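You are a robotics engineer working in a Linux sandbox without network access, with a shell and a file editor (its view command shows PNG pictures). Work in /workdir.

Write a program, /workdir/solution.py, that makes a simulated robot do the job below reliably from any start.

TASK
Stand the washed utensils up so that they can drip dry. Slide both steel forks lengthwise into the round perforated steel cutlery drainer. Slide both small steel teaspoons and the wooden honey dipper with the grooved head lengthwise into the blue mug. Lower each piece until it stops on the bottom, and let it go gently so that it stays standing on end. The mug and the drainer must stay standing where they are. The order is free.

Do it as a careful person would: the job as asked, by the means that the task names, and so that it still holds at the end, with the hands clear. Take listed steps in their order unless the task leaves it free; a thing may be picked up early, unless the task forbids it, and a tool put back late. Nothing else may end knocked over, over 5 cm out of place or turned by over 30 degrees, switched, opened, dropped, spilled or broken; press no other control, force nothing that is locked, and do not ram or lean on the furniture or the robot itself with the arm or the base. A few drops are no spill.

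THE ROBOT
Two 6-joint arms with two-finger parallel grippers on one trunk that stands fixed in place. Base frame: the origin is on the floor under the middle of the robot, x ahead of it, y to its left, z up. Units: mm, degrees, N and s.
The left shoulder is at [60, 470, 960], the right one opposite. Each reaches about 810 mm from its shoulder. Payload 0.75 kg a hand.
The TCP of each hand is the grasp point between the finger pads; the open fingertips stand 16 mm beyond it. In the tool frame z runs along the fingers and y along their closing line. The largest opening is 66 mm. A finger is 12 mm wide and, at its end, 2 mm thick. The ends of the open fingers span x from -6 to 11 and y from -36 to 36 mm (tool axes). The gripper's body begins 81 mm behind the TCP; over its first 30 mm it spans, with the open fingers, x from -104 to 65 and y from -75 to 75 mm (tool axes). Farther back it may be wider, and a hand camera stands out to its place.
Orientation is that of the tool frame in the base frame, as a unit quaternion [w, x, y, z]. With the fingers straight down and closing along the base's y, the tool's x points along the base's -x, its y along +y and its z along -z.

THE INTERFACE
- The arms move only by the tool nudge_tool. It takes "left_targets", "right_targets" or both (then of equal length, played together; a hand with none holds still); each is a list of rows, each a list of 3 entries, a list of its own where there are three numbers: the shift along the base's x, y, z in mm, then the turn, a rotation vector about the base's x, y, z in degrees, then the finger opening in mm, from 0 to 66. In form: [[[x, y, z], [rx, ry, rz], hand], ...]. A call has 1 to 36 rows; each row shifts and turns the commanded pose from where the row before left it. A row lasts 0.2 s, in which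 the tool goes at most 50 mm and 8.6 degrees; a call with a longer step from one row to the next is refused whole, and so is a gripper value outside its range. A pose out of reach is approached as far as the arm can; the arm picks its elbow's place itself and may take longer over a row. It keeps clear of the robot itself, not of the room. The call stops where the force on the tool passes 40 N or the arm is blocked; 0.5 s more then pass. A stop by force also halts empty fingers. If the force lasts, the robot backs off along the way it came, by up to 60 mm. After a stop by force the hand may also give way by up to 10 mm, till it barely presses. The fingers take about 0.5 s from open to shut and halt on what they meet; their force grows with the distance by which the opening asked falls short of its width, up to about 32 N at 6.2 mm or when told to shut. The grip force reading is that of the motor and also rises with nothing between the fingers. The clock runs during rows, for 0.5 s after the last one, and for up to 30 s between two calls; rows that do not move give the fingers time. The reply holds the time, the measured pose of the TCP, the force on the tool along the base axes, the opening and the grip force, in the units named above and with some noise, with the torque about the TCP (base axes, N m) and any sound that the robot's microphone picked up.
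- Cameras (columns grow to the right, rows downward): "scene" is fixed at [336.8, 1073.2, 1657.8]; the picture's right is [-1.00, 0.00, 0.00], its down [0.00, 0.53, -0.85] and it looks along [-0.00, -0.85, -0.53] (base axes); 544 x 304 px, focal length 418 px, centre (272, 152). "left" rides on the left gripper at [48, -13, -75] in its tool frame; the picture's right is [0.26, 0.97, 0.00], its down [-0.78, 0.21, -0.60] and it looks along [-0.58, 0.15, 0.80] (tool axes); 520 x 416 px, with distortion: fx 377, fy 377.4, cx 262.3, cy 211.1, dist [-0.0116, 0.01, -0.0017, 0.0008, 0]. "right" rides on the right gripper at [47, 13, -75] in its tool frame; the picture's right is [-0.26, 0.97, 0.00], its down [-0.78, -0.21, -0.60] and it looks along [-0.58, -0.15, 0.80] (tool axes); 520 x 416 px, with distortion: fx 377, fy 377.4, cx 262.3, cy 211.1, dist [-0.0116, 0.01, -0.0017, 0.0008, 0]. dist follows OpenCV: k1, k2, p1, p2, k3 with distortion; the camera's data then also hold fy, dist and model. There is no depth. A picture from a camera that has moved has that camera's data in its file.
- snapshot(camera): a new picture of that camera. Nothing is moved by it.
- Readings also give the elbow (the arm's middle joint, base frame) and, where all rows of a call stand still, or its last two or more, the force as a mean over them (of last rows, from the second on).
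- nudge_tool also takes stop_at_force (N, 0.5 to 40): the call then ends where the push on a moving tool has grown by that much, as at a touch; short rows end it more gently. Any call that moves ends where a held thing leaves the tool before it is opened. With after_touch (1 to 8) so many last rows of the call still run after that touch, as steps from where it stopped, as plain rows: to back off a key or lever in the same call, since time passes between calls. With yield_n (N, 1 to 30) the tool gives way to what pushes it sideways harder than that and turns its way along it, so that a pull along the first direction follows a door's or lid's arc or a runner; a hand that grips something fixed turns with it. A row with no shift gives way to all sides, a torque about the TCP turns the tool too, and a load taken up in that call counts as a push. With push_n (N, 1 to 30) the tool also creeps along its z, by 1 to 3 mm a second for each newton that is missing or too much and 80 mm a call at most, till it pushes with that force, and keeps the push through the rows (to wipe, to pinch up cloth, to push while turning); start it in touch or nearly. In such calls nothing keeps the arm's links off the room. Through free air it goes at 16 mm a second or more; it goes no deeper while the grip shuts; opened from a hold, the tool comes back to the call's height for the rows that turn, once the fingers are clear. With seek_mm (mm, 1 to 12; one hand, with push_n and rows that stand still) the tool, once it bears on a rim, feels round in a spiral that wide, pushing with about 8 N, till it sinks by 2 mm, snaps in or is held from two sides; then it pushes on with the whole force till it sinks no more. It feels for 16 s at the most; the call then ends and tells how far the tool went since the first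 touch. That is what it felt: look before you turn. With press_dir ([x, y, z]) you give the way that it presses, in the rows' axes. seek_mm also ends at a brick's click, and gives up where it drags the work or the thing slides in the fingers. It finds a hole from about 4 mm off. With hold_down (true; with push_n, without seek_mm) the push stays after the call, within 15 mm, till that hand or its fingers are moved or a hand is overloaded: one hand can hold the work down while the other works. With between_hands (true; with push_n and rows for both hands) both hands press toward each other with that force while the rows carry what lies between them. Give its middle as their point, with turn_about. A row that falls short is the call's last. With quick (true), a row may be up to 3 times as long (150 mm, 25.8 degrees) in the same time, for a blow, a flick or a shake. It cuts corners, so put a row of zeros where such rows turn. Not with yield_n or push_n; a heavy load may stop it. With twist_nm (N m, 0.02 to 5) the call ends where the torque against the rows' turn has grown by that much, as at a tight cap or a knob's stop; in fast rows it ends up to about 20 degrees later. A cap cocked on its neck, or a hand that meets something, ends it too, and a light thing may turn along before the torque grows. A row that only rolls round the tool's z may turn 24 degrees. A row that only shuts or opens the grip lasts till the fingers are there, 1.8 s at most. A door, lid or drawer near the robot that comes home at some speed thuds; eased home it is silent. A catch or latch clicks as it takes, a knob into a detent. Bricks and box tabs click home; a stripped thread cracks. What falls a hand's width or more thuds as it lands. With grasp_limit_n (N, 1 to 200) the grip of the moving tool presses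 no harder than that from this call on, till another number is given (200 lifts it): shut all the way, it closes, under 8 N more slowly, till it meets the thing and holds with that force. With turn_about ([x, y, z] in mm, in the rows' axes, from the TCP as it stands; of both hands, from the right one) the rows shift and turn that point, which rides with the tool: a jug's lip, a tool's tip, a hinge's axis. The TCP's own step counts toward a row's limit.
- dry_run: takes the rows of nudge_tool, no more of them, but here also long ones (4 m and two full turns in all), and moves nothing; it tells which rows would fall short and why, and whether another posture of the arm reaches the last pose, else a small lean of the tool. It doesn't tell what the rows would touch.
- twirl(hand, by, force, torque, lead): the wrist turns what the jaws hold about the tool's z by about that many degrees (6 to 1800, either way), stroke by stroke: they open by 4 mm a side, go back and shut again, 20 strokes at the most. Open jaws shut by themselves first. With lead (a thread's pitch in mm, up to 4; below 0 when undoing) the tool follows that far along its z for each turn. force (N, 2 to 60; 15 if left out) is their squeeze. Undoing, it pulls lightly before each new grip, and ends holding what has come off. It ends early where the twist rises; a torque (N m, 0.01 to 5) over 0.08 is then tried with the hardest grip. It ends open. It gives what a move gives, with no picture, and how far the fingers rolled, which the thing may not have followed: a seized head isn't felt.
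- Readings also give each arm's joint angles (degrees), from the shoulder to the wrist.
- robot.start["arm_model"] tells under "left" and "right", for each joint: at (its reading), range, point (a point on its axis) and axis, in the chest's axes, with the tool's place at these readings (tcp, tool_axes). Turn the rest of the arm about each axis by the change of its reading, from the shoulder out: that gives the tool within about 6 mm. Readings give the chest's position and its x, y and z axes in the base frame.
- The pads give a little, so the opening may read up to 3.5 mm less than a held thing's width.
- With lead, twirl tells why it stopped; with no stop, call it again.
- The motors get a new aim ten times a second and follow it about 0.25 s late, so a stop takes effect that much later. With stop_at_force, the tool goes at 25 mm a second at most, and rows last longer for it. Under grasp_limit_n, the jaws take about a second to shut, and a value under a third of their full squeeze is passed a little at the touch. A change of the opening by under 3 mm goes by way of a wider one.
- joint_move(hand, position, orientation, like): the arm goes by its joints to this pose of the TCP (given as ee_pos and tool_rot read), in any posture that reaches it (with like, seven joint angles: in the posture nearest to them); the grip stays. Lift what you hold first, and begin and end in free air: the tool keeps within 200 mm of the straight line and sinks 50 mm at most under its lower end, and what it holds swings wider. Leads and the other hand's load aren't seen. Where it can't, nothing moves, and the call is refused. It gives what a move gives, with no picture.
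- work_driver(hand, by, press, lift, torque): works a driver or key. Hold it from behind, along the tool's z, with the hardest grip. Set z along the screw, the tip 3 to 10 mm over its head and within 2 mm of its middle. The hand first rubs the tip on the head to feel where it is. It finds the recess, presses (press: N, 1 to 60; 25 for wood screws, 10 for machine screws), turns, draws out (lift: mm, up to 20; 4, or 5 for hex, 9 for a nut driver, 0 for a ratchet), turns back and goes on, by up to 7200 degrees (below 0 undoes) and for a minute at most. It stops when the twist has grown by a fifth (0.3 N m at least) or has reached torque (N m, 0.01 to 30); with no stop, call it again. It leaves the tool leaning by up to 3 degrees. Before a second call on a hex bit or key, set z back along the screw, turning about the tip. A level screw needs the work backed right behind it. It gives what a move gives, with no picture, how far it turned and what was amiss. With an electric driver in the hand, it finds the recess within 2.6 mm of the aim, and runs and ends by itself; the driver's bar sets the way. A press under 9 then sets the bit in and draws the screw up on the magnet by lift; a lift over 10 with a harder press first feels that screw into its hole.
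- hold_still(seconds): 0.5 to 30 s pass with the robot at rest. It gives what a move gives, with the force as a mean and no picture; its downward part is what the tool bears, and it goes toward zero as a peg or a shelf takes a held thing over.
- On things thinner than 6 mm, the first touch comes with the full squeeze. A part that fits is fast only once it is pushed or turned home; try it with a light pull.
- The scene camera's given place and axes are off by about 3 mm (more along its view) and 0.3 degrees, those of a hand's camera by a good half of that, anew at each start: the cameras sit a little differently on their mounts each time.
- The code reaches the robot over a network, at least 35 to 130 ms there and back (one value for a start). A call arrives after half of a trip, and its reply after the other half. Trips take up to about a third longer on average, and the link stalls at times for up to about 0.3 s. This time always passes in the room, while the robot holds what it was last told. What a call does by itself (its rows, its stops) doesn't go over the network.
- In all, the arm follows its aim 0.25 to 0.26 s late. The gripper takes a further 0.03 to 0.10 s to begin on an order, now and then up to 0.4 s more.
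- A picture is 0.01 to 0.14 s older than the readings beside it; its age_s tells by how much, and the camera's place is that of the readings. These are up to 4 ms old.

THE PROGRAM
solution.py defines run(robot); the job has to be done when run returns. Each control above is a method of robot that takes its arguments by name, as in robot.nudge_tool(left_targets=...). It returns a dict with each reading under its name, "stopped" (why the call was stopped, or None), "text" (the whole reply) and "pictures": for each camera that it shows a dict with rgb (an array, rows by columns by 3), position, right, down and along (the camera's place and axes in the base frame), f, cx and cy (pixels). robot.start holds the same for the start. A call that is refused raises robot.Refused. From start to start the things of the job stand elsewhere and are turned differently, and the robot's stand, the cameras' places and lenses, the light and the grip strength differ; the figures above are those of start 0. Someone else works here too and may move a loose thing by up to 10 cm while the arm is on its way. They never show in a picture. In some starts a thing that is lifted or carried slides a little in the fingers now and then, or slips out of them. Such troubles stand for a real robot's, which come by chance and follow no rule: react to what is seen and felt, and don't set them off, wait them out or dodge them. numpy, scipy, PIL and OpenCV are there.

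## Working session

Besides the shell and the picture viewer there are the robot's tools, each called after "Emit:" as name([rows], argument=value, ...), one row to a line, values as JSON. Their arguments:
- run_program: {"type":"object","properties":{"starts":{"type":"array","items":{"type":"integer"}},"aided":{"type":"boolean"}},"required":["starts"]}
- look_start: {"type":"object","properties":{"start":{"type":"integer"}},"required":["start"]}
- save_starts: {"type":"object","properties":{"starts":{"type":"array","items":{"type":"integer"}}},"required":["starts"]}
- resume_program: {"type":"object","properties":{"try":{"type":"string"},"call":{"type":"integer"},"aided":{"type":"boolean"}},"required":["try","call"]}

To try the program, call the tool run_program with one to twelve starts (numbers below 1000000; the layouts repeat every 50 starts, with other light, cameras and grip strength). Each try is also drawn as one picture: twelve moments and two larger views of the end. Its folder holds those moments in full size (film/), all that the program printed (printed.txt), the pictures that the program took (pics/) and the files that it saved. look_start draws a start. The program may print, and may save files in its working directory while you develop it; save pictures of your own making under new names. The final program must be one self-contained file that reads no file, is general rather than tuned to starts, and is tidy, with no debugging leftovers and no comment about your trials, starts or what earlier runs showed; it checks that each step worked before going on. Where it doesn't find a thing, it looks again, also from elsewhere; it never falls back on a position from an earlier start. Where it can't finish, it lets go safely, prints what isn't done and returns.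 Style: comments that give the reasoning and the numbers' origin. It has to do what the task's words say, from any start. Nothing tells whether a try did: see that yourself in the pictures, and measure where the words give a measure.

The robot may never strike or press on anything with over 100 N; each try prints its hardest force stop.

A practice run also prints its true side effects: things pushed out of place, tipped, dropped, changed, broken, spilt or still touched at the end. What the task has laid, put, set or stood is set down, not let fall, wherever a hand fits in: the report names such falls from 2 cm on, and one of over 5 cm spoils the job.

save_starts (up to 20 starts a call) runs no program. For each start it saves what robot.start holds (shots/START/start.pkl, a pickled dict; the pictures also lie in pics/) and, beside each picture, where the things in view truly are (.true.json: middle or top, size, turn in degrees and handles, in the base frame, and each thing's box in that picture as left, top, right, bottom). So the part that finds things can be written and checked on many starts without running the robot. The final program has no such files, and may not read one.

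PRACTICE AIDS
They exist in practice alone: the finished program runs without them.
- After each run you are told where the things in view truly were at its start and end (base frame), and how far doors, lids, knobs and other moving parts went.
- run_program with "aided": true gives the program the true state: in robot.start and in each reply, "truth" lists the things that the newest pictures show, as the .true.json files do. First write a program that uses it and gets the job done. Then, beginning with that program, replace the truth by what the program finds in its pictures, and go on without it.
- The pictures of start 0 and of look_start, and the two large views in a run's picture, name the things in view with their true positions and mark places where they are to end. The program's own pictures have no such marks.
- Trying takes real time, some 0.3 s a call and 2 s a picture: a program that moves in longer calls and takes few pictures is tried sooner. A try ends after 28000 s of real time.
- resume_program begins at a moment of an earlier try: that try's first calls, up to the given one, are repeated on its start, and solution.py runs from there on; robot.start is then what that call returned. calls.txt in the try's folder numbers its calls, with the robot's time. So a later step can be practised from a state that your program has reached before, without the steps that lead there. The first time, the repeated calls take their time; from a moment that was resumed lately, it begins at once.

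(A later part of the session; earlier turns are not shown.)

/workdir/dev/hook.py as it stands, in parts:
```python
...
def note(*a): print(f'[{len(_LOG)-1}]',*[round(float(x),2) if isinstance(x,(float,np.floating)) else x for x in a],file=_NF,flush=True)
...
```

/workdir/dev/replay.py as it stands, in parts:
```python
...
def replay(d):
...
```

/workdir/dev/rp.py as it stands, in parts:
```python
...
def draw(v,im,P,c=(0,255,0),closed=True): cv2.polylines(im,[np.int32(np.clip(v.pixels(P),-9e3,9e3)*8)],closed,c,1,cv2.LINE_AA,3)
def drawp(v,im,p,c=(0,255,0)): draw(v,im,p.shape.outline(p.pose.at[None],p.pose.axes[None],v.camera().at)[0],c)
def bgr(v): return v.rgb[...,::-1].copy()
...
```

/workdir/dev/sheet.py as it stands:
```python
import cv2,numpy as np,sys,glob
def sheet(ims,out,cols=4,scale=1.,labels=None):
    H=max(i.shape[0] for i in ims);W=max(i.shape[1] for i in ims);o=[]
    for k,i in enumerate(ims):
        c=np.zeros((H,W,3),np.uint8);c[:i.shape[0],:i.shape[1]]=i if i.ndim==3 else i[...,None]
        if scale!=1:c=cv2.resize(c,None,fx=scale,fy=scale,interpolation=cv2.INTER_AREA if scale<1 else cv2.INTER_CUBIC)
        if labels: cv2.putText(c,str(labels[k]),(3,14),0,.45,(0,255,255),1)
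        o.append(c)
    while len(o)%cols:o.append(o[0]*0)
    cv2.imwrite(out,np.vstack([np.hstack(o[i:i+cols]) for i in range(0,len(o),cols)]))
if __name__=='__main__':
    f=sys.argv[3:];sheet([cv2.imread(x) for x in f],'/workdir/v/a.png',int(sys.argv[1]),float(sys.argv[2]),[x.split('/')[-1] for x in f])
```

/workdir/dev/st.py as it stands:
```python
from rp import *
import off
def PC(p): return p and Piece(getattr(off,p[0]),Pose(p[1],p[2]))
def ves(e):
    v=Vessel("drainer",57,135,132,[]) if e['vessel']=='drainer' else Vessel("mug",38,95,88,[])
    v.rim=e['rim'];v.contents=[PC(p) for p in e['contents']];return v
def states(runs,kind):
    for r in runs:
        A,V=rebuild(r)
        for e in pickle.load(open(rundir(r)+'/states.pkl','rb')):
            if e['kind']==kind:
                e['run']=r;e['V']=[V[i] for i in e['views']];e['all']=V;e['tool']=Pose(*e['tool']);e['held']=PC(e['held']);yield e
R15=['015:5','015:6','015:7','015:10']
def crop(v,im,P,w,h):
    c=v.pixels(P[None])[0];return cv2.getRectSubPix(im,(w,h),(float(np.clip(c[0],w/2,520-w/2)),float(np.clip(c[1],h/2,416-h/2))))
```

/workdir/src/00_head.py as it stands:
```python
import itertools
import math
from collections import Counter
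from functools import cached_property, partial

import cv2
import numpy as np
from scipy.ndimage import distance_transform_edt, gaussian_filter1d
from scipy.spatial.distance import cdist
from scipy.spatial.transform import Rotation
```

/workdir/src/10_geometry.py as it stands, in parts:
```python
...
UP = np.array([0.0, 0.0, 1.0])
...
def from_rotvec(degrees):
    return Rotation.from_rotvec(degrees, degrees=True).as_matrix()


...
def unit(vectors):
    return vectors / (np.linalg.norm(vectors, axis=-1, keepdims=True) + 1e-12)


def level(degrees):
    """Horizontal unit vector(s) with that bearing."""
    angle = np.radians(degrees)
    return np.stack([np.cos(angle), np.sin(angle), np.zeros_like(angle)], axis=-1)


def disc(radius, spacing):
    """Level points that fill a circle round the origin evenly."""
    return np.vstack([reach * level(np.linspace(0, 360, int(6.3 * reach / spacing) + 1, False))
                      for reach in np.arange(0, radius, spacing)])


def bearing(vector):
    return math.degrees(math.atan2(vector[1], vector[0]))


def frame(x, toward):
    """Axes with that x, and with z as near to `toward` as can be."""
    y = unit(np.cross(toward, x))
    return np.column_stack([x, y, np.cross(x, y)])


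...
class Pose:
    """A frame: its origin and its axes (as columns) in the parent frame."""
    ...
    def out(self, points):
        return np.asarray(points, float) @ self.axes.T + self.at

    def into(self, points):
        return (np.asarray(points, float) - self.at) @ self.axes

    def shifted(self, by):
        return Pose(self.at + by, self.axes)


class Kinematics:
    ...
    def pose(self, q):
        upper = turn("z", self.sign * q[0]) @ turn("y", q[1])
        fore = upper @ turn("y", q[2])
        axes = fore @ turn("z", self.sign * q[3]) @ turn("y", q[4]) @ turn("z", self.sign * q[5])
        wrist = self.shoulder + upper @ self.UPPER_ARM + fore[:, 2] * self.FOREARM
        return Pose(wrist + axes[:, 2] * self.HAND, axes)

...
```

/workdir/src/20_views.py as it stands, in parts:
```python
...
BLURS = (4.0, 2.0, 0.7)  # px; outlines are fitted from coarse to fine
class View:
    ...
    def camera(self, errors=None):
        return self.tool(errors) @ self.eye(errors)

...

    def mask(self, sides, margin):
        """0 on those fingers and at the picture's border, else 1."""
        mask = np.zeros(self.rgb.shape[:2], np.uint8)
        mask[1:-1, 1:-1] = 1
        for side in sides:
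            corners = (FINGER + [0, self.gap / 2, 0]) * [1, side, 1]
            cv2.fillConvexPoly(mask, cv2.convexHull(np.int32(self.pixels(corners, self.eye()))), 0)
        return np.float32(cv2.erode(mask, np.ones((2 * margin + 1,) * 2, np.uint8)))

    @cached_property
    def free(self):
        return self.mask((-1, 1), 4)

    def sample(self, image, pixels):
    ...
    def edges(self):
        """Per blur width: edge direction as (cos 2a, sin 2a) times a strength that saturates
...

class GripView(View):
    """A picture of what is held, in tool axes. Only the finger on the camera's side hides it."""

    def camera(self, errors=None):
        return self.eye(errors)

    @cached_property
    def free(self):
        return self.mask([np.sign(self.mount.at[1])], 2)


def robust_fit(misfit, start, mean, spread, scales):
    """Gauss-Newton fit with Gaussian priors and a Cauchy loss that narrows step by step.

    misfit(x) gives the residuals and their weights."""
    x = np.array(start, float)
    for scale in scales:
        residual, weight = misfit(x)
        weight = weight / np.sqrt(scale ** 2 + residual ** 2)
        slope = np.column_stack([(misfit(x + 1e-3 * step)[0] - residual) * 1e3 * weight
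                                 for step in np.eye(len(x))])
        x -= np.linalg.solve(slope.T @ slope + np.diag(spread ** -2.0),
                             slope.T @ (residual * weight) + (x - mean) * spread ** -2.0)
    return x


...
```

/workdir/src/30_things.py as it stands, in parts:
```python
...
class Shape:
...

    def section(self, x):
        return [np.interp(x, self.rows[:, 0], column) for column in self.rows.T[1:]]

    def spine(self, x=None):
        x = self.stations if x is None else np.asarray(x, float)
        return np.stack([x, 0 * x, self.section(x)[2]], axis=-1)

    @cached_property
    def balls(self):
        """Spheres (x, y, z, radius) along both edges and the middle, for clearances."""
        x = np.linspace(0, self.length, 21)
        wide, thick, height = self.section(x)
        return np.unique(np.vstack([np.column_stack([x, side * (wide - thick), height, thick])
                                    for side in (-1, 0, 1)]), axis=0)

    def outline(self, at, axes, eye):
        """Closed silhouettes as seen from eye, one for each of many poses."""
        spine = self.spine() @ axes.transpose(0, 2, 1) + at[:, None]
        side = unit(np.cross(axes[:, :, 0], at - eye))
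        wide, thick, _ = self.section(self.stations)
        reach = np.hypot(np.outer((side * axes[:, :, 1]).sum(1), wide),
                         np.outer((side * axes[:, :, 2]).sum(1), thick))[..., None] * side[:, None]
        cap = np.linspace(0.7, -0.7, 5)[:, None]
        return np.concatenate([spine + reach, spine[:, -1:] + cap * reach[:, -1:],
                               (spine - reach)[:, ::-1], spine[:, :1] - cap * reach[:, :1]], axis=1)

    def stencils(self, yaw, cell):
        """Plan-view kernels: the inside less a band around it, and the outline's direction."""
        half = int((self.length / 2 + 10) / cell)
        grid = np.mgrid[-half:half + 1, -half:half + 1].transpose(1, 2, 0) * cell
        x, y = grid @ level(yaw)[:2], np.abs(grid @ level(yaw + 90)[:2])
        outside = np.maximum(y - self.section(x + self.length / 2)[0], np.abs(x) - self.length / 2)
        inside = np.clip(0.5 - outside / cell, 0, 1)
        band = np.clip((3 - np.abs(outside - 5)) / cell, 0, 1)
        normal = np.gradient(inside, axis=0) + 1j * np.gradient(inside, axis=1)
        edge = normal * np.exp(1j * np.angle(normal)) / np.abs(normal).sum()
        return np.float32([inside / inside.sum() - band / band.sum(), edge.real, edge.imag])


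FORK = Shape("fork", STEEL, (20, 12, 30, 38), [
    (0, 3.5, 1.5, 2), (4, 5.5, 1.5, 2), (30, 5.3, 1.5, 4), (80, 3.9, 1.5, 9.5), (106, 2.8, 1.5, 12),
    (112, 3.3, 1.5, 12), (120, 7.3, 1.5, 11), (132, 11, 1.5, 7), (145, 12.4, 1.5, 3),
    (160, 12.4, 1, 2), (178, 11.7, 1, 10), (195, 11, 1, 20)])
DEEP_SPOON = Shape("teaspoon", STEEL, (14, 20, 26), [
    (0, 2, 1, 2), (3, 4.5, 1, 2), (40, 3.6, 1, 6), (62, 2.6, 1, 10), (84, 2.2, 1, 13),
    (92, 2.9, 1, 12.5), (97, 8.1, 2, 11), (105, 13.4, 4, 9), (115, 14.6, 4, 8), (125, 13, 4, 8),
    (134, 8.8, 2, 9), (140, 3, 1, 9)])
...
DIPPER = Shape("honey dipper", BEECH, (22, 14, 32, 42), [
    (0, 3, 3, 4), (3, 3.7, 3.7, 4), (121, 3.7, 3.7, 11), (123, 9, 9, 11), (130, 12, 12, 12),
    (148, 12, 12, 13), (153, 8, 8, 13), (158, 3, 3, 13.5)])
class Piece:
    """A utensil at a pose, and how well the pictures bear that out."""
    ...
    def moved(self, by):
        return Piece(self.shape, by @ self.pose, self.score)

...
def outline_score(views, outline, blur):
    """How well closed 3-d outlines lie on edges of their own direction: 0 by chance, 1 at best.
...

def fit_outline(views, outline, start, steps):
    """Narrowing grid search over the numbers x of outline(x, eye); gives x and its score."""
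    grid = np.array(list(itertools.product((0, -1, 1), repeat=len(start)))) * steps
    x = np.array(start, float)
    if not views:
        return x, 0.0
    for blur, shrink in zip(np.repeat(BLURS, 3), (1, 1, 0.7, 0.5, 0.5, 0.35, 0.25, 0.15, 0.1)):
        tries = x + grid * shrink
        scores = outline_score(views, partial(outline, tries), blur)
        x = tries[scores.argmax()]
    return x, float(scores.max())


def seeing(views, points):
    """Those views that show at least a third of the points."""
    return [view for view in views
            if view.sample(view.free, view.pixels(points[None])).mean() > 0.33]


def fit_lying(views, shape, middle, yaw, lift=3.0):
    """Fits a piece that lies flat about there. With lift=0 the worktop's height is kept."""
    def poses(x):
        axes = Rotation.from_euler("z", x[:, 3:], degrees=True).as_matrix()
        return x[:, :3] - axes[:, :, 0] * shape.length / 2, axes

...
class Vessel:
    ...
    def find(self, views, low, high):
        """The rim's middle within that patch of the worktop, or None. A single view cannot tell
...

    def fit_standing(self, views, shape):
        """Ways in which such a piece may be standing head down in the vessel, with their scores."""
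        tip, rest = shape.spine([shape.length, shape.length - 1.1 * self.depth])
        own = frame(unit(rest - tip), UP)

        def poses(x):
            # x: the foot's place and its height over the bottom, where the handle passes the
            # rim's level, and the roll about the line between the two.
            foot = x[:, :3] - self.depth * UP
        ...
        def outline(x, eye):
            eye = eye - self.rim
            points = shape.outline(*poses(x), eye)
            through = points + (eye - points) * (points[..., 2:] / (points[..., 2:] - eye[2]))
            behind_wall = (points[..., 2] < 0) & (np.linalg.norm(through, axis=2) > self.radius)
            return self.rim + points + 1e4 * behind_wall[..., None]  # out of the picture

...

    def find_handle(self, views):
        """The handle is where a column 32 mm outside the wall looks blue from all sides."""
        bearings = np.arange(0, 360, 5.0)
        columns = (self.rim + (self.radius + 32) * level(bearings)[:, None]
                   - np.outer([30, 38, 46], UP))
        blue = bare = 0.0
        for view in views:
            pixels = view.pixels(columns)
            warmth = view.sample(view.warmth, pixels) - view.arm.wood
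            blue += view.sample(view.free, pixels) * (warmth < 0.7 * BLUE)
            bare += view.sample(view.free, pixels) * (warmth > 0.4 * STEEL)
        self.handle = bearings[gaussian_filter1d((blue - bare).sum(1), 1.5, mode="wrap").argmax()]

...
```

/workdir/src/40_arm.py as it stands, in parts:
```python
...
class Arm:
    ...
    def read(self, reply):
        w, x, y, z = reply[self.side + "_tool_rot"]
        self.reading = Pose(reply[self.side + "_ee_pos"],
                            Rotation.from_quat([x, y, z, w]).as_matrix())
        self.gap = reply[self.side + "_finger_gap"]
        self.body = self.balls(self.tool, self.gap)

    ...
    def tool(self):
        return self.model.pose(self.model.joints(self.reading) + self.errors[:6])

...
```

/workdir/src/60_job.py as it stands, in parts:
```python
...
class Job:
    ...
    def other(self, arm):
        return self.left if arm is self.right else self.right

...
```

View /workdir/v/a.png

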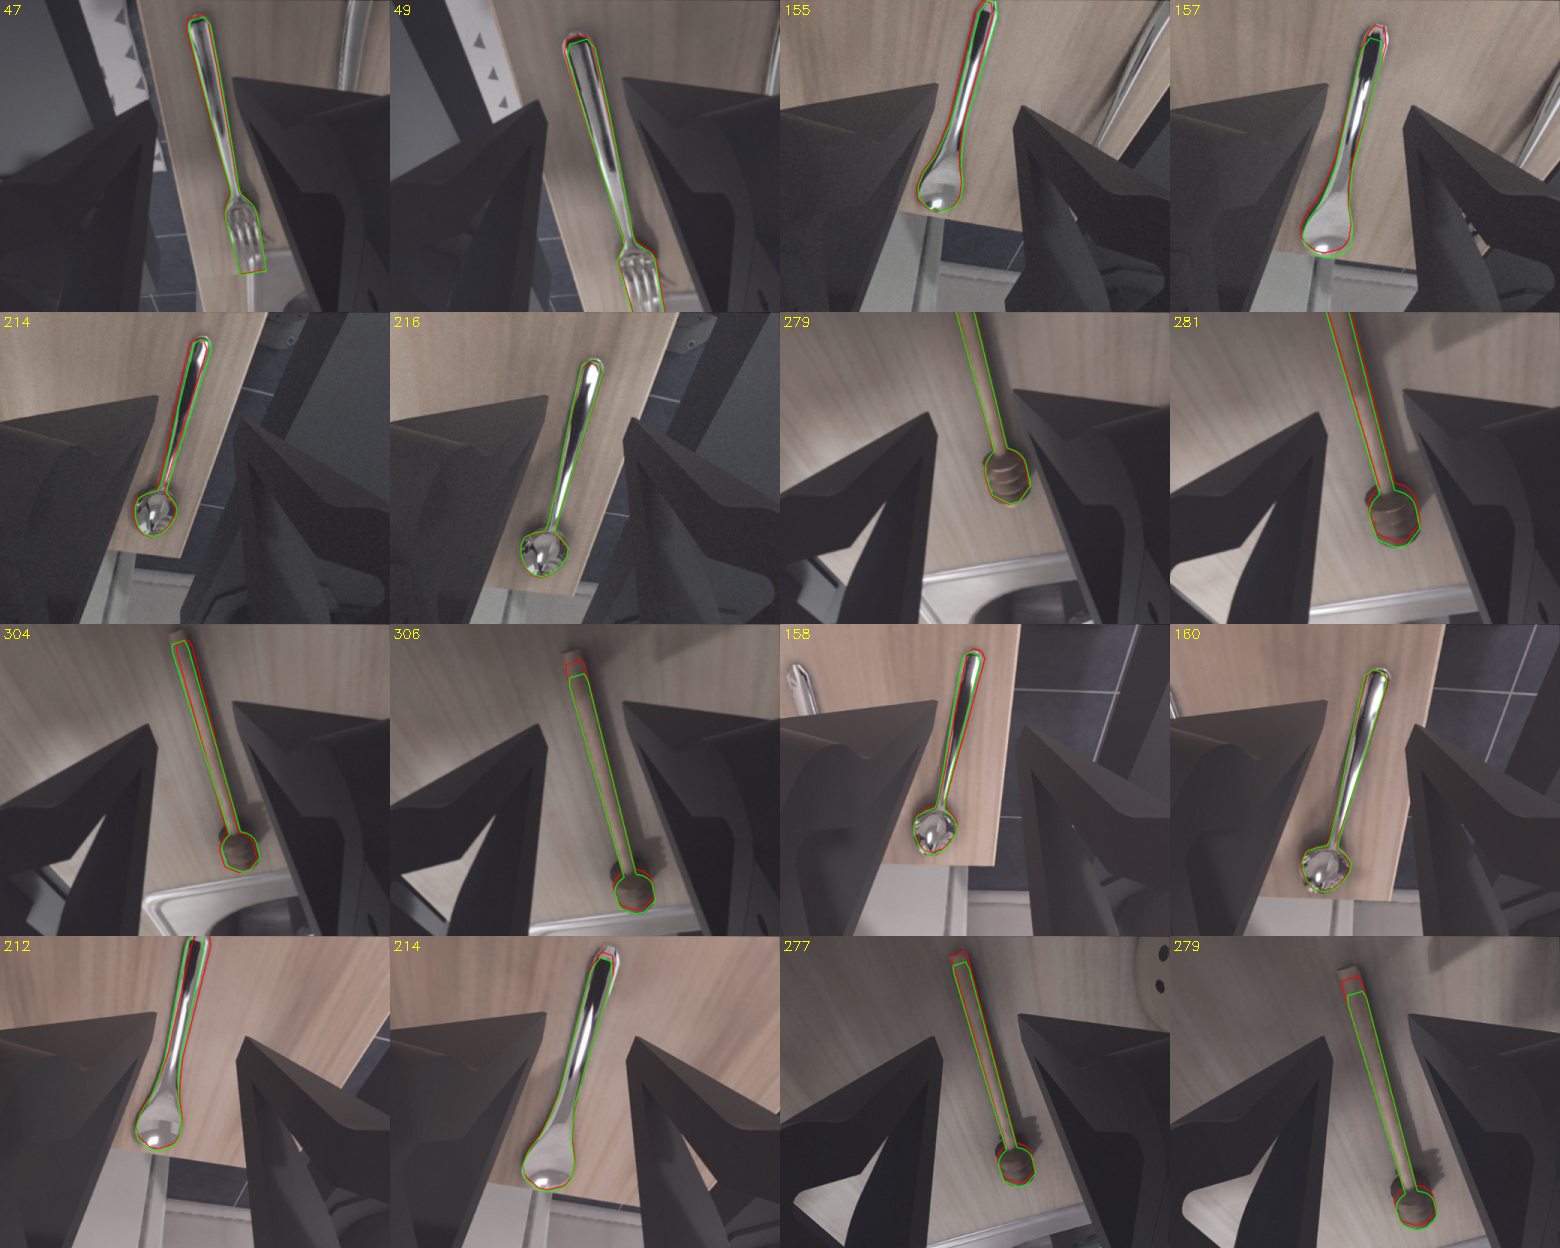

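```bash
cd /workdir; python3 - <<'E'
p='src/30_things.py';s=open(p).read()
a=s.index("    def outline(self, at, axes, eye):");b=s.index("    def stencils")
s=s[:a]+'''    def outline(self, at, axes, eye):
        """Closed silhouettes as seen from eye, one for each of many poses."""
        spine = self.spine() @ axes.transpose(0, 2, 1) + at[:, None]
        side = unit(np.cross(axes[:, :, 0], at - eye))
        away = np.cross(side, axes[:, :, 0])
        wide, thick, _ = self.section(self.stations)
        reach, depth = (np.hypot(np.outer((way * axes[:, :, 1]).sum(1), wide),
                                 np.outer((way * axes[:, :, 2]).sum(1), thick))[..., None]
                        for way in (side, away))
        # Seen at a slant, the silhouette of a tapering part wanders round its cross-section.
        slant = (spine - eye) @ axes[:, :, :1] / ((spine - eye) @ away[..., None])
        sine = np.clip(np.gradient(depth, self.stations[1], axis=1) * slant, -0.8, 0.8)
        spine = spine + depth * sine * away[:, None]
        reach = reach * np.sqrt(1 - sine ** 2) * side[:, None]
        # The handle's end gets many points: it tells best where the piece lies lengthwise.
        head, end = (np.linspace(0.7, -0.7, count)[:, None] for count in (5, 15))
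        return np.concatenate([spine + reach, spine[:, -1:] + head * reach[:, -1:],
                               (spine - reach)[:, ::-1], spine[:, :1] - end * reach[:, :1]], axis=1)

'''+s[b:]
open(p,'w').write(s)
E
cat > dev/w2.py <<'E'
from st import *
I=[];T=[]
for e in states(R15,'pick'):
    p=PC(e['piece'])
    for v in e['V']:
        im=bgr(v);drawp(v,im,p,(0,0,255));o=p;p=fit_lying([v],p.shape,p.pose.out([p.shape.length/2,0,0]),bearing(p.pose.axes[:,0]),lift=0.);drawp(v,im,p)
        I.append(crop(v,im,p.middle,150,416));T.append('%.2f %.1f'%(p.score,o.pose.into(p.pose.at)[0]))
sheet(I,'/workdir/v/a.png',15,.72,T)
E
python3 dev/w2.py && echo ok
```

```text
ok
```

View /workdir/v/a.png

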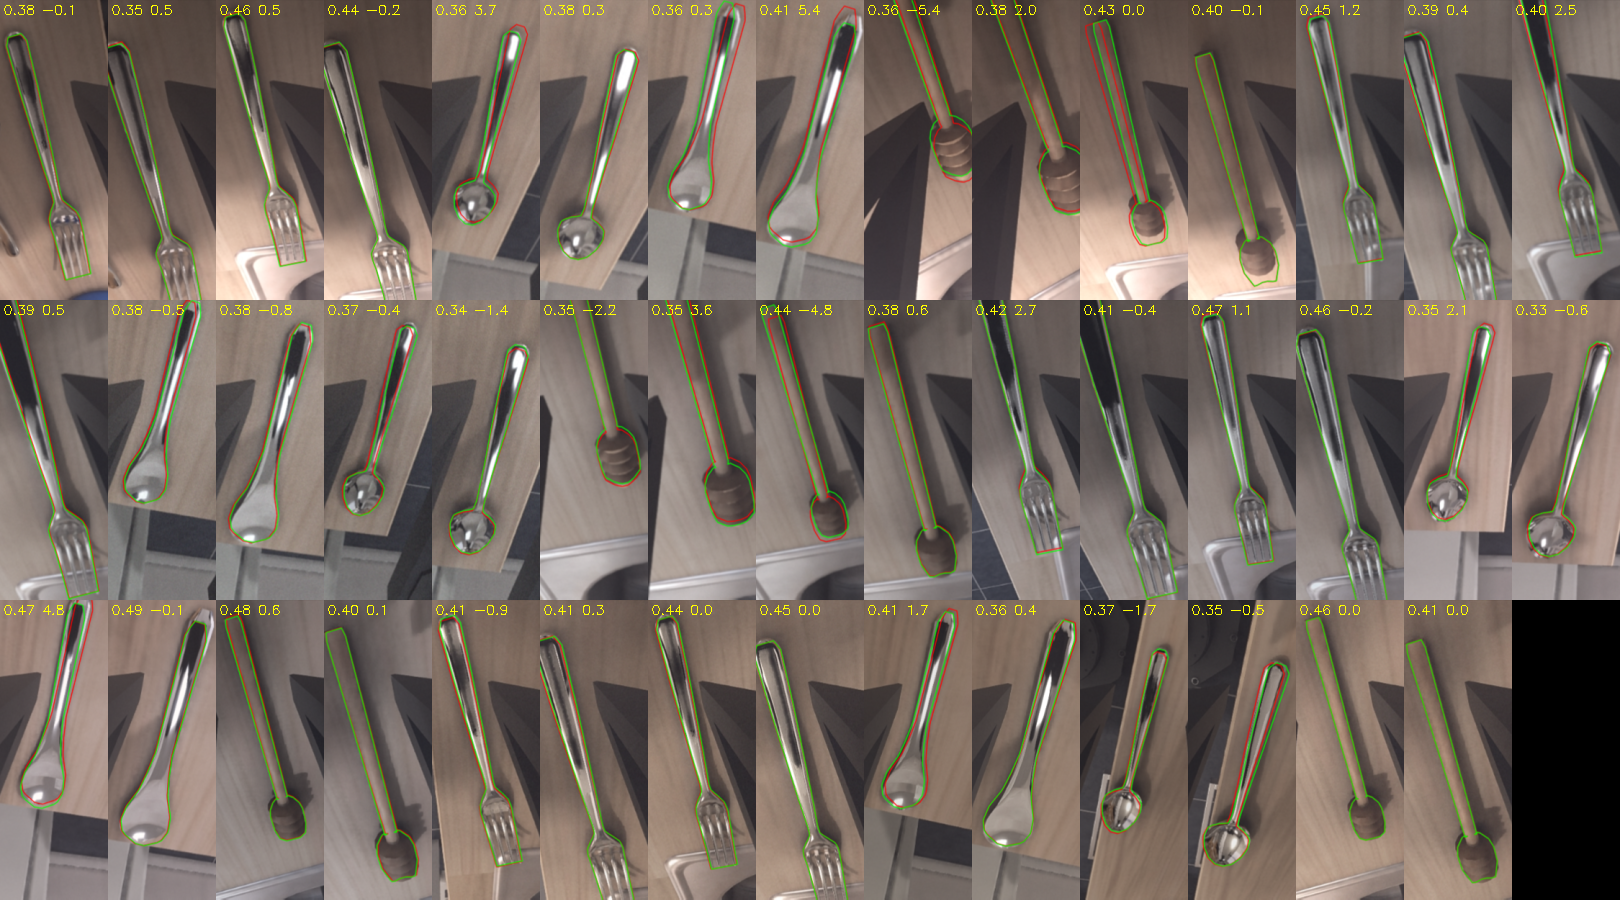

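```bash
cd /workdir; python3 - <<'E'
p='src/30_things.py';s=open(p).read()
a=s.index("def fit_outline(");b=s.index("def seeing(")
s=s[:a]+'''def fit_outline(views, outline, start, steps, doubt=lambda x: 0.0):
    """Narrowing grid search over the numbers x of outline(x, eye); gives x and its score.

    doubt(x) is taken off the score of unlikely numbers."""
    grid = np.array(list(itertools.product(*([0, -step, step] if step else [0] for step in steps))))
    x = np.array(start, float)
    if not views:
        return x, 0.0
    for blur, shrink in zip(np.repeat(BLURS, 3), (1, 1, 0.7, 0.5, 0.5, 0.35, 0.25, 0.15, 0.1)):
        tries = x + grid * shrink
        scores = outline_score(views, partial(outline, tries), blur) - doubt(tries)
        x = tries[scores.argmax()]
    return x, float(scores.max())


def search_outline(views, outline, grid, steps, count, doubt=lambda x: 0.0):
    """Fits from the best few rows of a grid that are well apart; the best fit comes first."""
    scores = np.concatenate([outline_score(views, partial(outline, part), BLURS[1]) - doubt(part)
                             for part in np.array_split(grid, len(grid) // 2000 + 1)])
    fits = []
    for _ in range(count):
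        guess = grid[scores.argmax()]
        scores[(np.abs(grid - guess) <= 4 * np.array(steps)).all(axis=1)] = -1
        fits.append(fit_outline(views, outline, guess, steps, doubt))
    return sorted(fits, key=lambda fit: -fit[1])


def fit_hanging(views, piece, tool, unsure):
    """Fits a piece that is expected at its pose, give or take `unsure` mm, in the pinch of that
    tool. It may have slid along its length, swung about the closing line, or be face down.

    Gives the piece as it hangs from the tool, and how far aside both seem to be."""
    grip = piece.spine[np.abs(tool.into(piece.spine)[:, 0]).argmin()]
    along = piece.pose.axes[:, 0]

    def poses(x):
        swing = from_rotvec(x[:, 3:4] * tool.axes[:, 1]) @ from_rotvec(x[:, 4:] * along)
        slid = piece.pose.at - grip + x[:, 2:3] * along
        return (grip + x[:, :3] * [1, 1, 0] + np.einsum("nij,nj->ni", swing, slid),
                swing @ piece.pose.axes)

    def doubt(x):
        return 0.01 * np.log1p((x / [unsure / 2, unsure / 2, 6, 4, 30]) ** 2).sum(axis=1)

    aside = np.arange(-unsure, unsure + 1, 3.0)
    grid = np.array(list(itertools.product(aside, aside, (-12, 0, 12), range(-50, 51, 2), (0, 180))))
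    fits = search_outline(views, lambda x, eye: piece.shape.outline(*poses(x), eye),
                          grid, [1.5, 1.5, 3, 1, 0], 5, doubt)
    x, score = fits[0]
    note("hanging", *[f"{x} {score:.2f}" for x, score in fits[:3]])
    return Piece(piece.shape, Pose(*(part[0] for part in poses(x[None] * [0, 0, 1, 1, 1]))), score), x[:3] * [1, 1, 0]


'''+s[b:]
open(p,'w').write(s)
E
cat > dev/w1.py <<'E'
from st import *
I=[]
for e in states(sys.argv[1:],'watch'):
    v_=ves(e);t=time.time();rim=v_.find(e['V'],v_.rim-120,v_.rim+120)
    if rim is None: continue
    s=rim-v_.rim;tool=e['tool'].shifted(s);p=e['held'].moved(tool);q,a=fit_hanging(e['V'],p,tool,9);print('   ',e['run'],p.shape.name,s,round(time.time()-t,1))
    q=Piece(q.shape,q.pose.shifted(a))
    for v in e['V'][:1]:
        im=bgr(v);drawp(v,im,q);draw(v,im,rim+v_.ring,(0,0,255));I.append(crop(v,im,v_.rim+70*UP,260,330))
sheet(I,'/workdir/v/a.png',5,1.0,list(range(len(I))))
E
python3 dev/w1.py 015:5 015:6 015:7 015:10 | paste - - - | sed -e 's/  */ /g' | cut -c1-230
```

```text
rim drainer [ 577.1 -135.5 1035.3] [0.32, 0.13, 0.18]	hanging [ 2.3 4.1 0.4 -4.4 0. ] 0.23 [ 0.6 5.8 0.5 -3.9 0. ] 0.22 [-2.2 9.4 -0.3 -3.6 0. ] 0.22	 015:5 fork [ 8.5 4.3 -5.2] 0.4
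rim drainer [ 577.8 -138.6 1032.9] [0.37, 0.12, 0.12]	hanging [ 7.3 1. -3.2 -2.5 0. ] 0.36 [ 6.2 2.6 -4.6 -2.5 0. ] 0.36 [ 5.8 3.2 -4.5 -2.6 0. ] 0.35	 015:5 fork [ 7.8 1.4 -8.7] 0.5
rim mug [ 352.4 -12.9 1002.7] [0.6, 0.22, 0.16]	hanging [-5.3 -4.8 -5.1 2. 0. ] 0.36 [-4.3 -5.5 -5.2 1.9 0. ] 0.35 [-3.8 -7.1 -7.2 0.5 0. ] 0.32	 015:5 teaspoon [-6. -4.2 1.5] 0.5
rim mug [ 352.7 -13.5 1004.4] [0.57, 0.1, 0.12]	hanging [-4.9 1. -9. 7.8 0. ] 0.30 [-4.9 1. -9. 7.8 0. ] 0.30 [ -4.7 2.7 -8.6 6.5 180. ] 0.28	 015:5 teaspoon [-6. -5.2 3. ] 0.6
rim mug [362.4 -8.8 999. ] [0.39, 0.0, 0.0]	hanging [ 0.9 2. 3. -1.8 0. ] 0.39 [ 1.2 0.4 3.3 -1.6 0. ] 0.39 [ 1. 3.1 0.1 -2. 0. ] 0.35	 015:5 honey dipper [10.1 3.8 -6.6] 0.6
rim drainer [ 560.7 -233.6 1033.2] [0.38, 0.21, 0.18]	hanging [ 2.2 3.2 -2.4 1.9 0. ] 0.27 [ 2.2 3.1 -2.4 1.9 0. ] 0.27 [ 2.2 2.2 -2.1 2.3 0. ] 0.27	 015:6 fork [-5. -7. 5.1] 0.5
rim drainer [ 561.2 -230.5 1034.7] [0.27, 0.18, 0.17]	rim mug [ 350.6 -146.6 998. ] [0.5, 0.12, 0.11]	hanging [ 0.2 0.9 2.1 -2.8 0. ] 0.25 [ -0.9 1.5 -10.5 -1.9 0. ] 0.23 [ -1.2 0.8 -10.6 -1.7 0. ] 0.22
 015:6 teaspoon [ 4.8 -3.3 -1.8] 0.5	rim mug [ 347.8 -146.3 1000.5] [0.48, 0.17, 0.16]	hanging [ -7.1 7.7 -1.2 -49. 0. ] 0.24 [ 1.7 1.3 -1.8 -1.6 0. ] 0.21 [ 4.1 0.5 -3.4 -3.5 0. ] 0.21
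 015:6 teaspoon [ 1.9 -1.6 2.4] 0.4	rim mug [ 339.5 -144.3 1000.1] [0.42, 0.22, 0.17]	hanging [ -1.7 0.3 -14.7 -0.7 0. ] 0.36 [ -0.5 -1. -14.4 -0.6 0. ] 0.35 [ -1.3 -2.5 -14.6 -7.4 180. ] 0.29
 015:6 honey dipper [-9.9 -1.2 2. ] 0.5	rim drainer [ 613.8 -178.7 1036.3] [0.53, 0.2, 0.17]	hanging [ 1.1 1.8 -3.6 -0.5 0. ] 0.33 [ 1.2 1.8 -3.6 -0.5 0. ] 0.33 [-2.2 3.9 -3.9 -0.5 0. ] 0.31
 015:7 fork [ 0.9 2.3 -0.6] 0.5	rim drainer [ 613.9 -177.7 1037.2] [0.4, 0.17, 0.15]	hanging [ 0.1 -2.6 10.8 -1.7 0. ] 0.28 [ 2.2 -3.8 11.7 -1.8 0. ] 0.28 [-2.2 -1.5 10.5 -1.5 0. ] 0.28
 015:7 fork [1.3 3.4 4.8] 0.4	rim mug [ 385.3 -80. 1001.9] [0.64, 0.15, 0.12]	hanging [ 4. 5.9 -3.6 -2.2 0. ] 0.33 [ 2.5 2.2 -3.8 -3.5 0. ] 0.32 [ 3. 2.8 -3.8 -3.4 0. ] 0.31
 015:7 teaspoon [-4.4 -6.1 2.4] 0.4	rim mug [389.3 -78.6 999.5] [0.62, 0.18, 0.25]	hanging [-2. 0.3 -7. -1.8 0. ] 0.35 [-1.9 0.9 -6.9 -2. 0. ] 0.35 [-1.9 2.2 -6.6 -1.9 0. ] 0.34
 015:7 teaspoon [-1.4 -3.5 3.4] 0.4	rim mug [390.7 -75.5 997. ] [0.45, 0.32, 0.23]	hanging [ 2.9 -2. -14.2 -1.8 0. ] 0.45 [ 1.5 -3.5 -16.8 -8.3 180. ] 0.34 [ 2.1 -0.8 -3.6 -1.8 0. ] 0.32
 015:7 honey dipper [ 1.8 2. -5.2] 0.4	rim drainer [ 568.6 -223.3 1030.7] [0.47, 0.21, 0.18]	hanging [-0.1 0.3 -3.6 -0. 0. ] 0.30 [ 2.2 -1.2 -3.3 -0.1 0. ] 0.30 [ 2.2 0.2 -3.8 -1.4 0. ] 0.28
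 015:10 fork [12.3 -1.1 -5.2] 0.4	rim drainer [ 564. -218. 1031.9] [0.46, 0.35, 0.11]	hanging [-0.8 -1.6 1.5 4.3 0. ] 0.22 [-2.2 2.4 -1.9 1.4 0. ] 0.22 [-0.1 1.9 -2.4 0.7 0. ] 0.22
 015:10 fork [ 7.6 3.9 -4.3] 0.5	rim mug [ 285.9 -139.3 999.1] [0.68, 0.19, 0.15]	hanging [-4.7 -0.2 -0. -1.9 0. ] 0.36 [-3.8 -0.8 -0.5 -1.9 0. ] 0.35 [ -0.8 -4. 1.3 -2.7 180. ] 0.34
 015:10 teaspoon [-3.8 1.1 0.8] 0.5	rim mug [ 285.1 -139.2 999.1] [0.62, 0.16, 0.12]	hanging [-2.9 -2.2 -1.8 -0.5 0. ] 0.44 [-3.1 -1.7 -1.5 -0.4 0. ] 0.44 [-3.4 -1.4 -1.5 -0.3 0. ] 0.44
 015:10 teaspoon [-3.8 1.8 1.1] 0.5	rim mug [ 291.5 -140.3 999.5] [0.51, 0.0, 0.0]	hanging [ 1.7 -3.1 -1.2 -1.8 0. ] 0.45 [ 1.8 -0.8 0. -1.7 0. ] 0.45 [ 1.9 3.3 -0.6 -1.8 0. ] 0.45
 015:10 honey dipper [ 7.1 -2. 0.6] 0.5		
```

```bash
cd /workdir; python3 - <<'E'
p='src/30_things.py';s=open(p).read()
a=s.index("    def fit_standing(");b=s.index("    def find_handle(")
s=s[:a]+'''    def fit_standing(self, views, piece, others):
        """Fits a piece that stands head down in the vessel, most likely as it did before."""
        shape = piece.shape
        tip, rest = shape.spine([shape.length, shape.length - 1.07 * self.depth])
        own = frame(unit(rest - tip), UP)
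        taken = np.vstack([other.spine[:25:2] for other in others] + [1000 * UP])

        def poses(x):
            # x: the foot's place and its height over the bottom, where the handle passes the
            # rim's level, and the roll about the line between the two.
            foot = x[:, :3] - self.depth * UP
            along = unit(np.insert(x[:, 3:5], 2, 0, axis=1) - foot)
            side = unit(np.cross(UP, along))
            roll = from_rotvec(x[:, 5:] * [1, 0, 0])
            axes = np.stack([along, side, np.cross(along, side)], axis=2) @ roll @ own.T
            return foot - axes @ tip, axes

        def outline(x, eye):
            eye = eye - self.rim
            points = shape.outline(*poses(x), eye)
            through = points + (eye - points) * (points[..., 2:] / (points[..., 2:] - eye[2]))
            hidden = (points[..., 2] < 0) & (np.linalg.norm(through, axis=2) > self.inside - 2)
            return self.rim + np.where(hidden[..., None], 0, points)  # such points score nothing

        def doubt(x):
            at, axes = poses(x)
            moved = np.linalg.norm(at - piece.pose.at, axis=1) + np.linalg.norm(
                at + axes @ tip - piece.spine[-1], axis=1)
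            return (0.04 * np.tanh(moved / 30) + 0.003 * np.abs(x[:, 2])
                    + (cdist(at + axes @ shape.spine(25), taken).min(axis=1) < 6))

        grid = np.array([(*foot, 0, *(self.inside - 2) * level(turned)[:2], roll)
                         for foot in disc(self.inside - 4, self.inside / 7)[:, :2]
                         for turned in range(0, 360, 4) for roll in (0, 90, 180, 270)])
        fits = search_outline(views, outline, grid, [3, 3, 1.5, 1, 1, 20], 3, doubt)
        x, score = fits[0]
        note("standing", shape.name, x, [round(fit[1], 2) for fit in fits])
        return Piece(shape, Pose(*(part[0] for part in poses(x[None]))), score)

'''+s[b:]
open(p,'w').write(s)
E
cat > dev/s1.py <<'E'
from st import *
import off
I=[];N=[];off.note=lambda*a:N.append(a)
for e in states(sys.argv[1:],'inspect'):
    v_=ves(e);t=time.time();C=[];o=e['run']
    for p in v_.contents:
        q=v_.fit_standing(e['V'],p,C);C.append(q);o+=' | %s %.2f h%.0f moved %.0f %.0f'%(p.shape.name[:4],q.score,N[-1][2][2],*np.linalg.norm((q.spine-p.spine)[[0,-1]],axis=1))
    t=time.time()-t
    j=[v_.fit_standing(e['V'],Piece(s,Pose([500,0,0],np.eye(3))),C).score+.04 for s in([FORK] if v_.name=='drainer' else[DEEP_SPOON,DIPPER])]
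    print(o,'junk',np.round(j,2).tolist(),'t %.1f'%t)
    if C:
        v=e['V'][0];im=bgr(v)
        for q in C: drawp(v,im,Piece(q.shape,q.pose.shifted(v_.rim)))
        I.append(crop(v,im,v_.rim,310,310))
sheet(I,'/workdir/v/a.png',6,.85,list(range(len(I))))
E
python3 dev/s1.py 015:5 015:6 015:7 015:10
```

```text
015:5 junk [0.14] t 0.0
015:5 | fork 0.34 h-0 moved 136 20 junk [0.24] t 4.0
015:5 | fork 0.35 h1 moved 135 19 | fork 0.24 h0 moved 108 58 junk [0.18] t 8.3
015:5 junk [0.15, 0.13] t 0.0
015:5 | teas 0.35 h-5 moved 7 12 junk [0.29, 0.17] t 4.2
015:5 | teas 0.32 h-2 moved 49 19 | teas 0.25 h1 moved 20 24 junk [0.26, 0.23] t 8.2
015:5 | teas 0.23 h-1 moved 49 23 | teas 0.15 h1 moved 63 15 junk [0.18, 0.15] t 7.8
015:5 | teas 0.28 h-0 moved 13 11 | teas 0.28 h-0 moved 14 17 | hone 0.38 h2 moved 3 7 junk [0.24, 0.24] t 12.4
015:6 junk [0.14] t 0.0
015:6 | fork 0.33 h2 moved 4 11 junk [0.24] t 3.7
015:6 | fork 0.33 h1 moved 4 10 | fork 0.32 h2 moved 134 17 junk [0.24] t 8.3
015:6 junk [0.13, 0.11] t 0.0
015:6 | teas 0.48 h-3 moved 13 15 junk [0.31, 0.25] t 4.1
015:6 | teas 0.40 h-1 moved 14 18 | teas 0.33 h-3 moved 18 31 junk [0.27, 0.24] t 8.3
015:6 | teas 0.38 h-2 moved 13 17 | teas 0.40 h-2 moved 19 31 junk [0.27, 0.22] t 8.3
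015:6 | teas 0.24 h0 moved 13 32 | teas 0.21 h-0 moved 40 32 | hone 0.32 h1 moved 25 38 junk [0.24, 0.27] t 11.7
015:7 junk [0.16] t 0.0
015:7 | fork 0.19 h0 moved 5 4 junk [0.18] t 4.2
015:7 | fork 0.21 h0 moved 3 6 | fork 0.18 h0 moved 2 1 junk [0.22] t 7.7
015:7 junk [0.11, 0.14] t 0.0
015:7 | teas 0.39 h-2 moved 14 13 junk [0.31, 0.24] t 4.1
015:7 | teas 0.38 h-4 moved 13 11 | teas 0.48 h-4 moved 6 10 junk [0.26, 0.24] t 8.1
015:7 | teas 0.32 h-2 moved 58 32 | teas 0.24 h1 moved 18 17 junk [0.26, 0.22] t 7.1
015:7 | teas 0.28 h-0 moved 56 32 | teas 0.23 h-0 moved 17 16 | hone 0.38 h1 moved 20 19 junk [0.22, 0.26] t 11.0
015:10 junk [0.14] t 0.0
015:10 | fork 0.33 h3 moved 136 22 junk [0.23] t 4.1
015:10 | fork 0.30 h0 moved 133 19 | fork 0.17 h-0 moved 104 47 junk [0.2] t 7.4
015:10 junk [0.14, 0.15] t 0.0
015:10 | teas 0.48 h-1 moved 7 7 junk [0.3, 0.26] t 3.8
015:10 | teas 0.29 h1 moved 13 16 | teas 0.33 h0 moved 16 6 junk [0.31, 0.2] t 7.7
015:10 | teas 0.40 h-0 moved 8 7 | teas 0.25 h0 moved 88 14 junk [0.26, 0.23] t 7.7
015:10 | teas 0.34 h-1 moved 7 7 | teas 0.21 h0 moved 11 10 | hone 0.39 h0 moved 6 7 junk [0.2, 0.24] t 11.1
```

```bash
cd /workdir
ls -la v/a.png
```

```text
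-rw-r--r-- 1 agent agent 2296408 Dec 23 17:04 v/a.png
```

View /workdir/v/a.png

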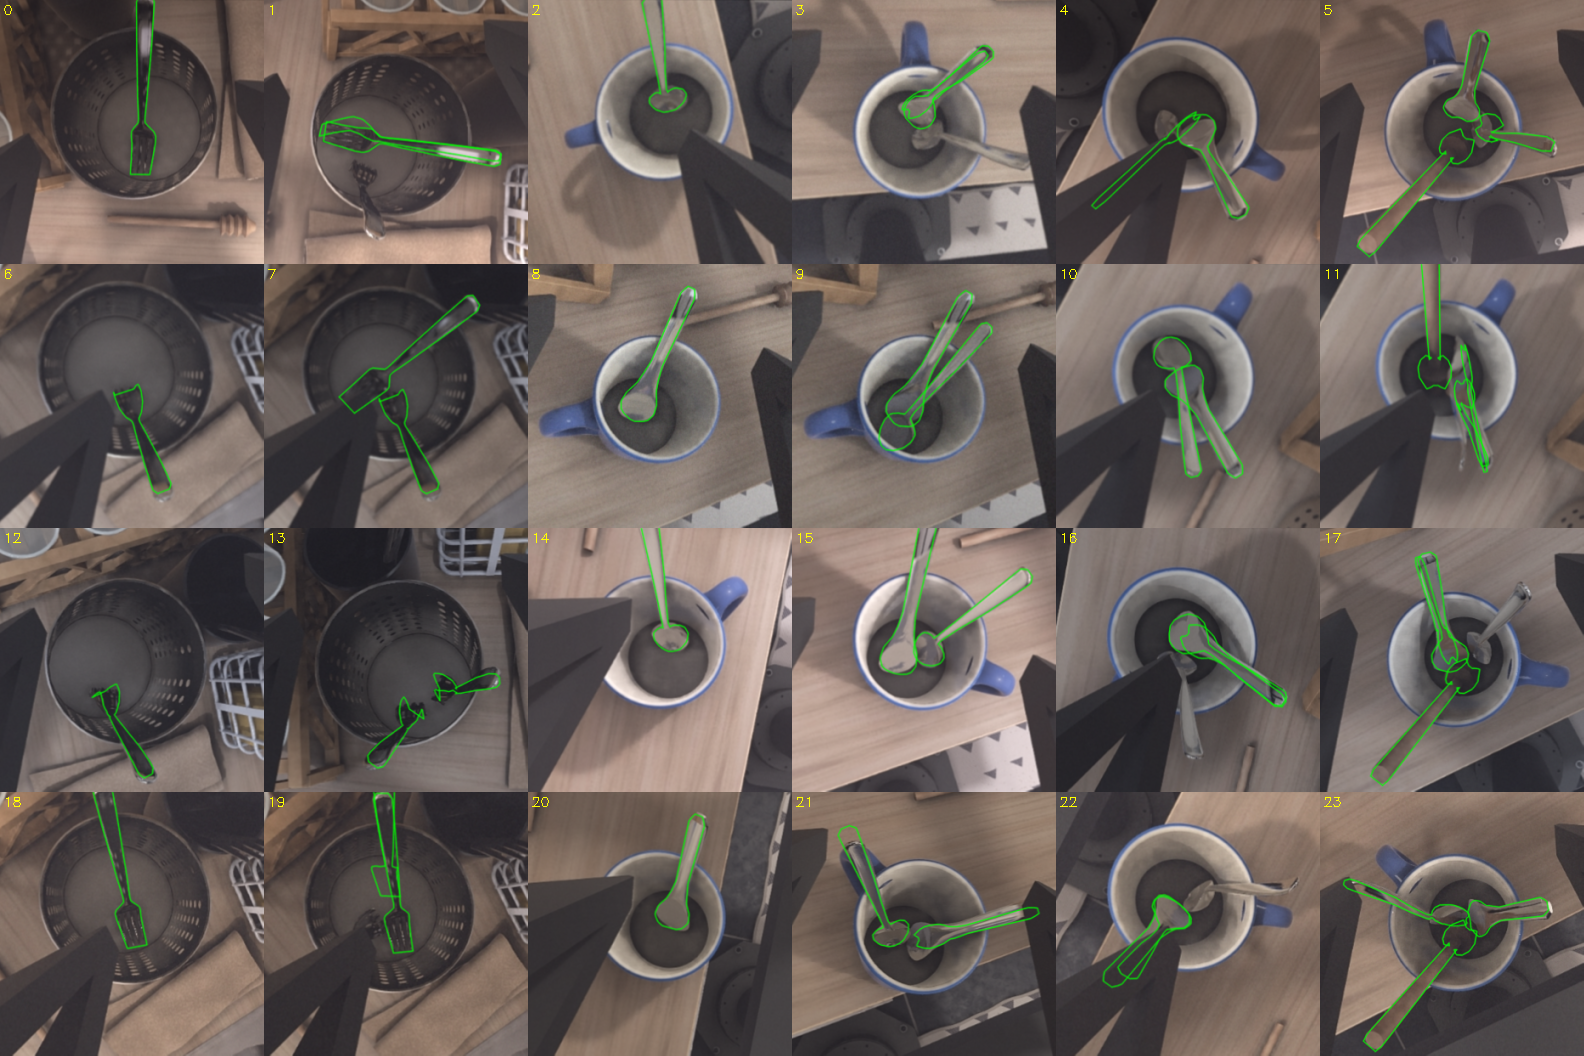

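```bash
cd /workdir; python3 - <<'E'
p='src/00_head.py';s=open(p).read()
s=s.replace("import itertools","import copy\nimport itertools");open(p,'w').write(s)
p='src/20_views.py';s=open(p).read()
a=s.index("class GripView");b=s.index("def robust_fit")
s=s[:a].rstrip()+'''

    def without(self, outline):
        """A copy in which the edges on and within a closed 3-d outline are wiped out."""
        keep, pixels = np.ones_like(self.free), [np.int32(self.pixels(outline))]
        cv2.fillPoly(keep, pixels, 0)
        cv2.polylines(keep, pixels, True, 0, 8)
        view = copy.copy(self)
        view.edges = {blur: field * np.dstack([keep, keep, self.free])
                      for blur, field in self.edges.items()}
        return view

    def against(self, other, shift):
        """A copy with only those edges that another picture from the same place lacks, taken
        as from a camera shifted by so much."""
        view = copy.copy(self)
        view.edges = {blur: field - other.edges[blur] * np.float32([1, 1, 0])
                      for blur, field in self.edges.items()}
        view.mount = self.mount.shifted(shift @ self.tool().axes)
        return view


'''+s[b:]
s=s.replace('''    def mask(self, sides, margin):
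        """0 on those fingers and at the picture's border, else 1."""
''','''    @cached_property
    def free(self):
        """0 on the fingers and at the picture's border, else 1."""
''').replace("for side in sides:","for side in (-1, 1):").replace('''np.ones((2 * margin + 1,) * 2, np.uint8)))

    @cached_property
    def free(self):
        return self.mask((-1, 1), 4)
''','''np.ones((9, 9), np.uint8)))
''')
open(p,'w').write(s)
p='src/30_things.py';s=open(p).read()
s=s.replace('''        reach, depth = (np.hypot(np.outer((way * axes[:, :, 1]).sum(1), wide),
                                 np.outer((way * axes[:, :, 2]).sum(1), thick))[..., None]
                        for way in (side, away))
''','''        reach = np.hypot(np.outer((side * axes[:, :, 1]).sum(1), wide),
                         np.outer((side * axes[:, :, 2]).sum(1), thick))[..., None]
''').replace("np.gradient(depth, self.stations[1], axis=1) * slant","np.gradient(thick, self.stations)[:, None] * slant").replace("spine + depth * sine","spine + thick[:, None] * sine")
s=s.replace("def fit_standing(self, views, piece, others):","def fit_standing(self, views, piece):").replace('''        taken = np.vstack([other.spine[:25:2] for other in others] + [1000 * UP])
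''','').replace('''            return (0.04 * np.tanh(moved / 30) + 0.003 * np.abs(x[:, 2])
                    + (cdist(at + axes @ shape.spine(25), taken).min(axis=1) < 6))
''','''            return 0.06 * np.tanh(moved / 50) + 0.003 * np.abs(x[:, 2])
''').replace("self.inside / 7)","self.inside / 5)").replace("for roll in (0, 90, 180, 270)])","for roll in (0, 90, 180)])")
s=s.replace('''    def find_handle(''','''    def find_contents(self, views):
        """Refits the pieces, the plainest first; its edges then cannot be taken for another's."""
        left, self.contents = self.contents, []
        while left:
            before, piece = max(((piece, self.fit_standing(views, piece)) for piece in left),
                                key=lambda pair: pair[1].score)
            left.remove(before)
            self.contents.append(piece)
            at, axes = piece.pose.at[None] + self.rim, piece.pose.axes[None]
            views = [view.without(piece.shape.outline(at, axes, view.camera().at)[0])
                     for view in views]
        return views

    def find_handle(''')
open(p,'w').write(s)
E
cat > dev/s1.py <<'E'
from st import *
import off
I=[];N=[];off.note=lambda*a:N.append(a)
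for e in states(sys.argv[1:],'inspect'):
    v_=ves(e);t=time.time();o=e['run'];B=list(v_.contents);W=v_.find_contents(e['V']);C=v_.contents
    for q in C:
        o+=' | %s %.2f moved %.0f'%(q.shape.name[:4],q.score,min(np.linalg.norm((q.spine-p.spine)[[0,-1]],axis=1).sum() for p in B if p.shape is q.shape))
    t=time.time()-t
    if C:
        j=[v_.fit_standing(W,Piece(s,Pose([500,0,0],np.eye(3)))).score+.06 for s in([FORK] if v_.name=='drainer' else[DEEP_SPOON,DIPPER])]
        print(o,'junk',np.round(j,2).tolist(),'t %.1f'%t)
        v=e['V'][0];im=bgr(v)
        for q in C: drawp(v,im,Piece(q.shape,q.pose.shifted(v_.rim)))
        I.append(crop(v,im,v_.rim,310,310))
sheet(I,'/workdir/v/a.png',6,.85,list(range(len(I))))
E
python3 dev/s1.py 015:5 015:6 015:7 015:10
```

```text
015:5 | fork 0.33 moved 155 junk [0.12] t 2.1
015:5 | fork 0.33 moved 154 | fork 0.19 moved 7 junk [0.1] t 6.3
015:5 | teas 0.36 moved 20 junk [0.18, 0.12] t 2.1
015:5 | teas 0.39 moved 23 | teas 0.24 moved 26 junk [0.23, 0.07] t 6.1
015:5 | teas 0.30 moved 31 | teas 0.22 moved 26 junk [0.12, 0.14] t 6.1
015:5 | hone 0.38 moved 10 | teas 0.31 moved 30 | teas 0.29 moved 26 junk [0.18, 0.1] t 12.4
015:6 | fork 0.32 moved 15 junk [0.1] t 2.1
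015:6 | fork 0.33 moved 15 | fork 0.30 moved 152 junk [0.11] t 6.1
015:6 | teas 0.47 moved 30 junk [0.13, 0.11] t 2.1
015:6 | teas 0.39 moved 32 | teas 0.21 moved 48 junk [0.17, 0.09] t 5.6
015:6 | teas 0.40 moved 50 | teas 0.35 moved 34 junk [0.13, 0.06] t 5.9
015:6 | hone 0.30 moved 64 | teas 0.27 moved 38 | teas 0.14 moved 75 junk [0.15, 0.09] t 12.1
015:7 | fork 0.16 moved 8 junk [0.12] t 2.0
015:7 | fork 0.20 moved 11 | fork 0.16 moved 4 junk [0.15] t 6.0
015:7 | teas 0.40 moved 28 junk [0.16, 0.09] t 1.9
015:7 | teas 0.48 moved 16 | teas 0.29 moved 28 junk [0.19, 0.11] t 6.0
015:7 | teas 0.49 moved 19 | teas 0.17 moved 29 junk [0.22, 0.19] t 6.2
015:7 | teas 0.40 moved 23 | hone 0.35 moved 40 | teas 0.19 moved 29 junk [0.14, 0.08] t 12.5
015:10 | fork 0.31 moved 157 junk [0.09] t 1.9
015:10 | fork 0.28 moved 153 | fork 0.23 moved 17 junk [0.09] t 5.5
015:10 | teas 0.48 moved 14 junk [0.35, 0.09] t 2.1
015:10 | teas 0.33 moved 17 | teas 0.27 moved 17 junk [0.16, 0.12] t 6.4
015:10 | teas 0.39 moved 15 | teas 0.22 moved 16 junk [0.12, 0.07] t 6.3
015:10 | hone 0.39 moved 13 | teas 0.33 moved 14 | teas 0.23 moved 14 junk [0.12, 0.1] t 12.3
```

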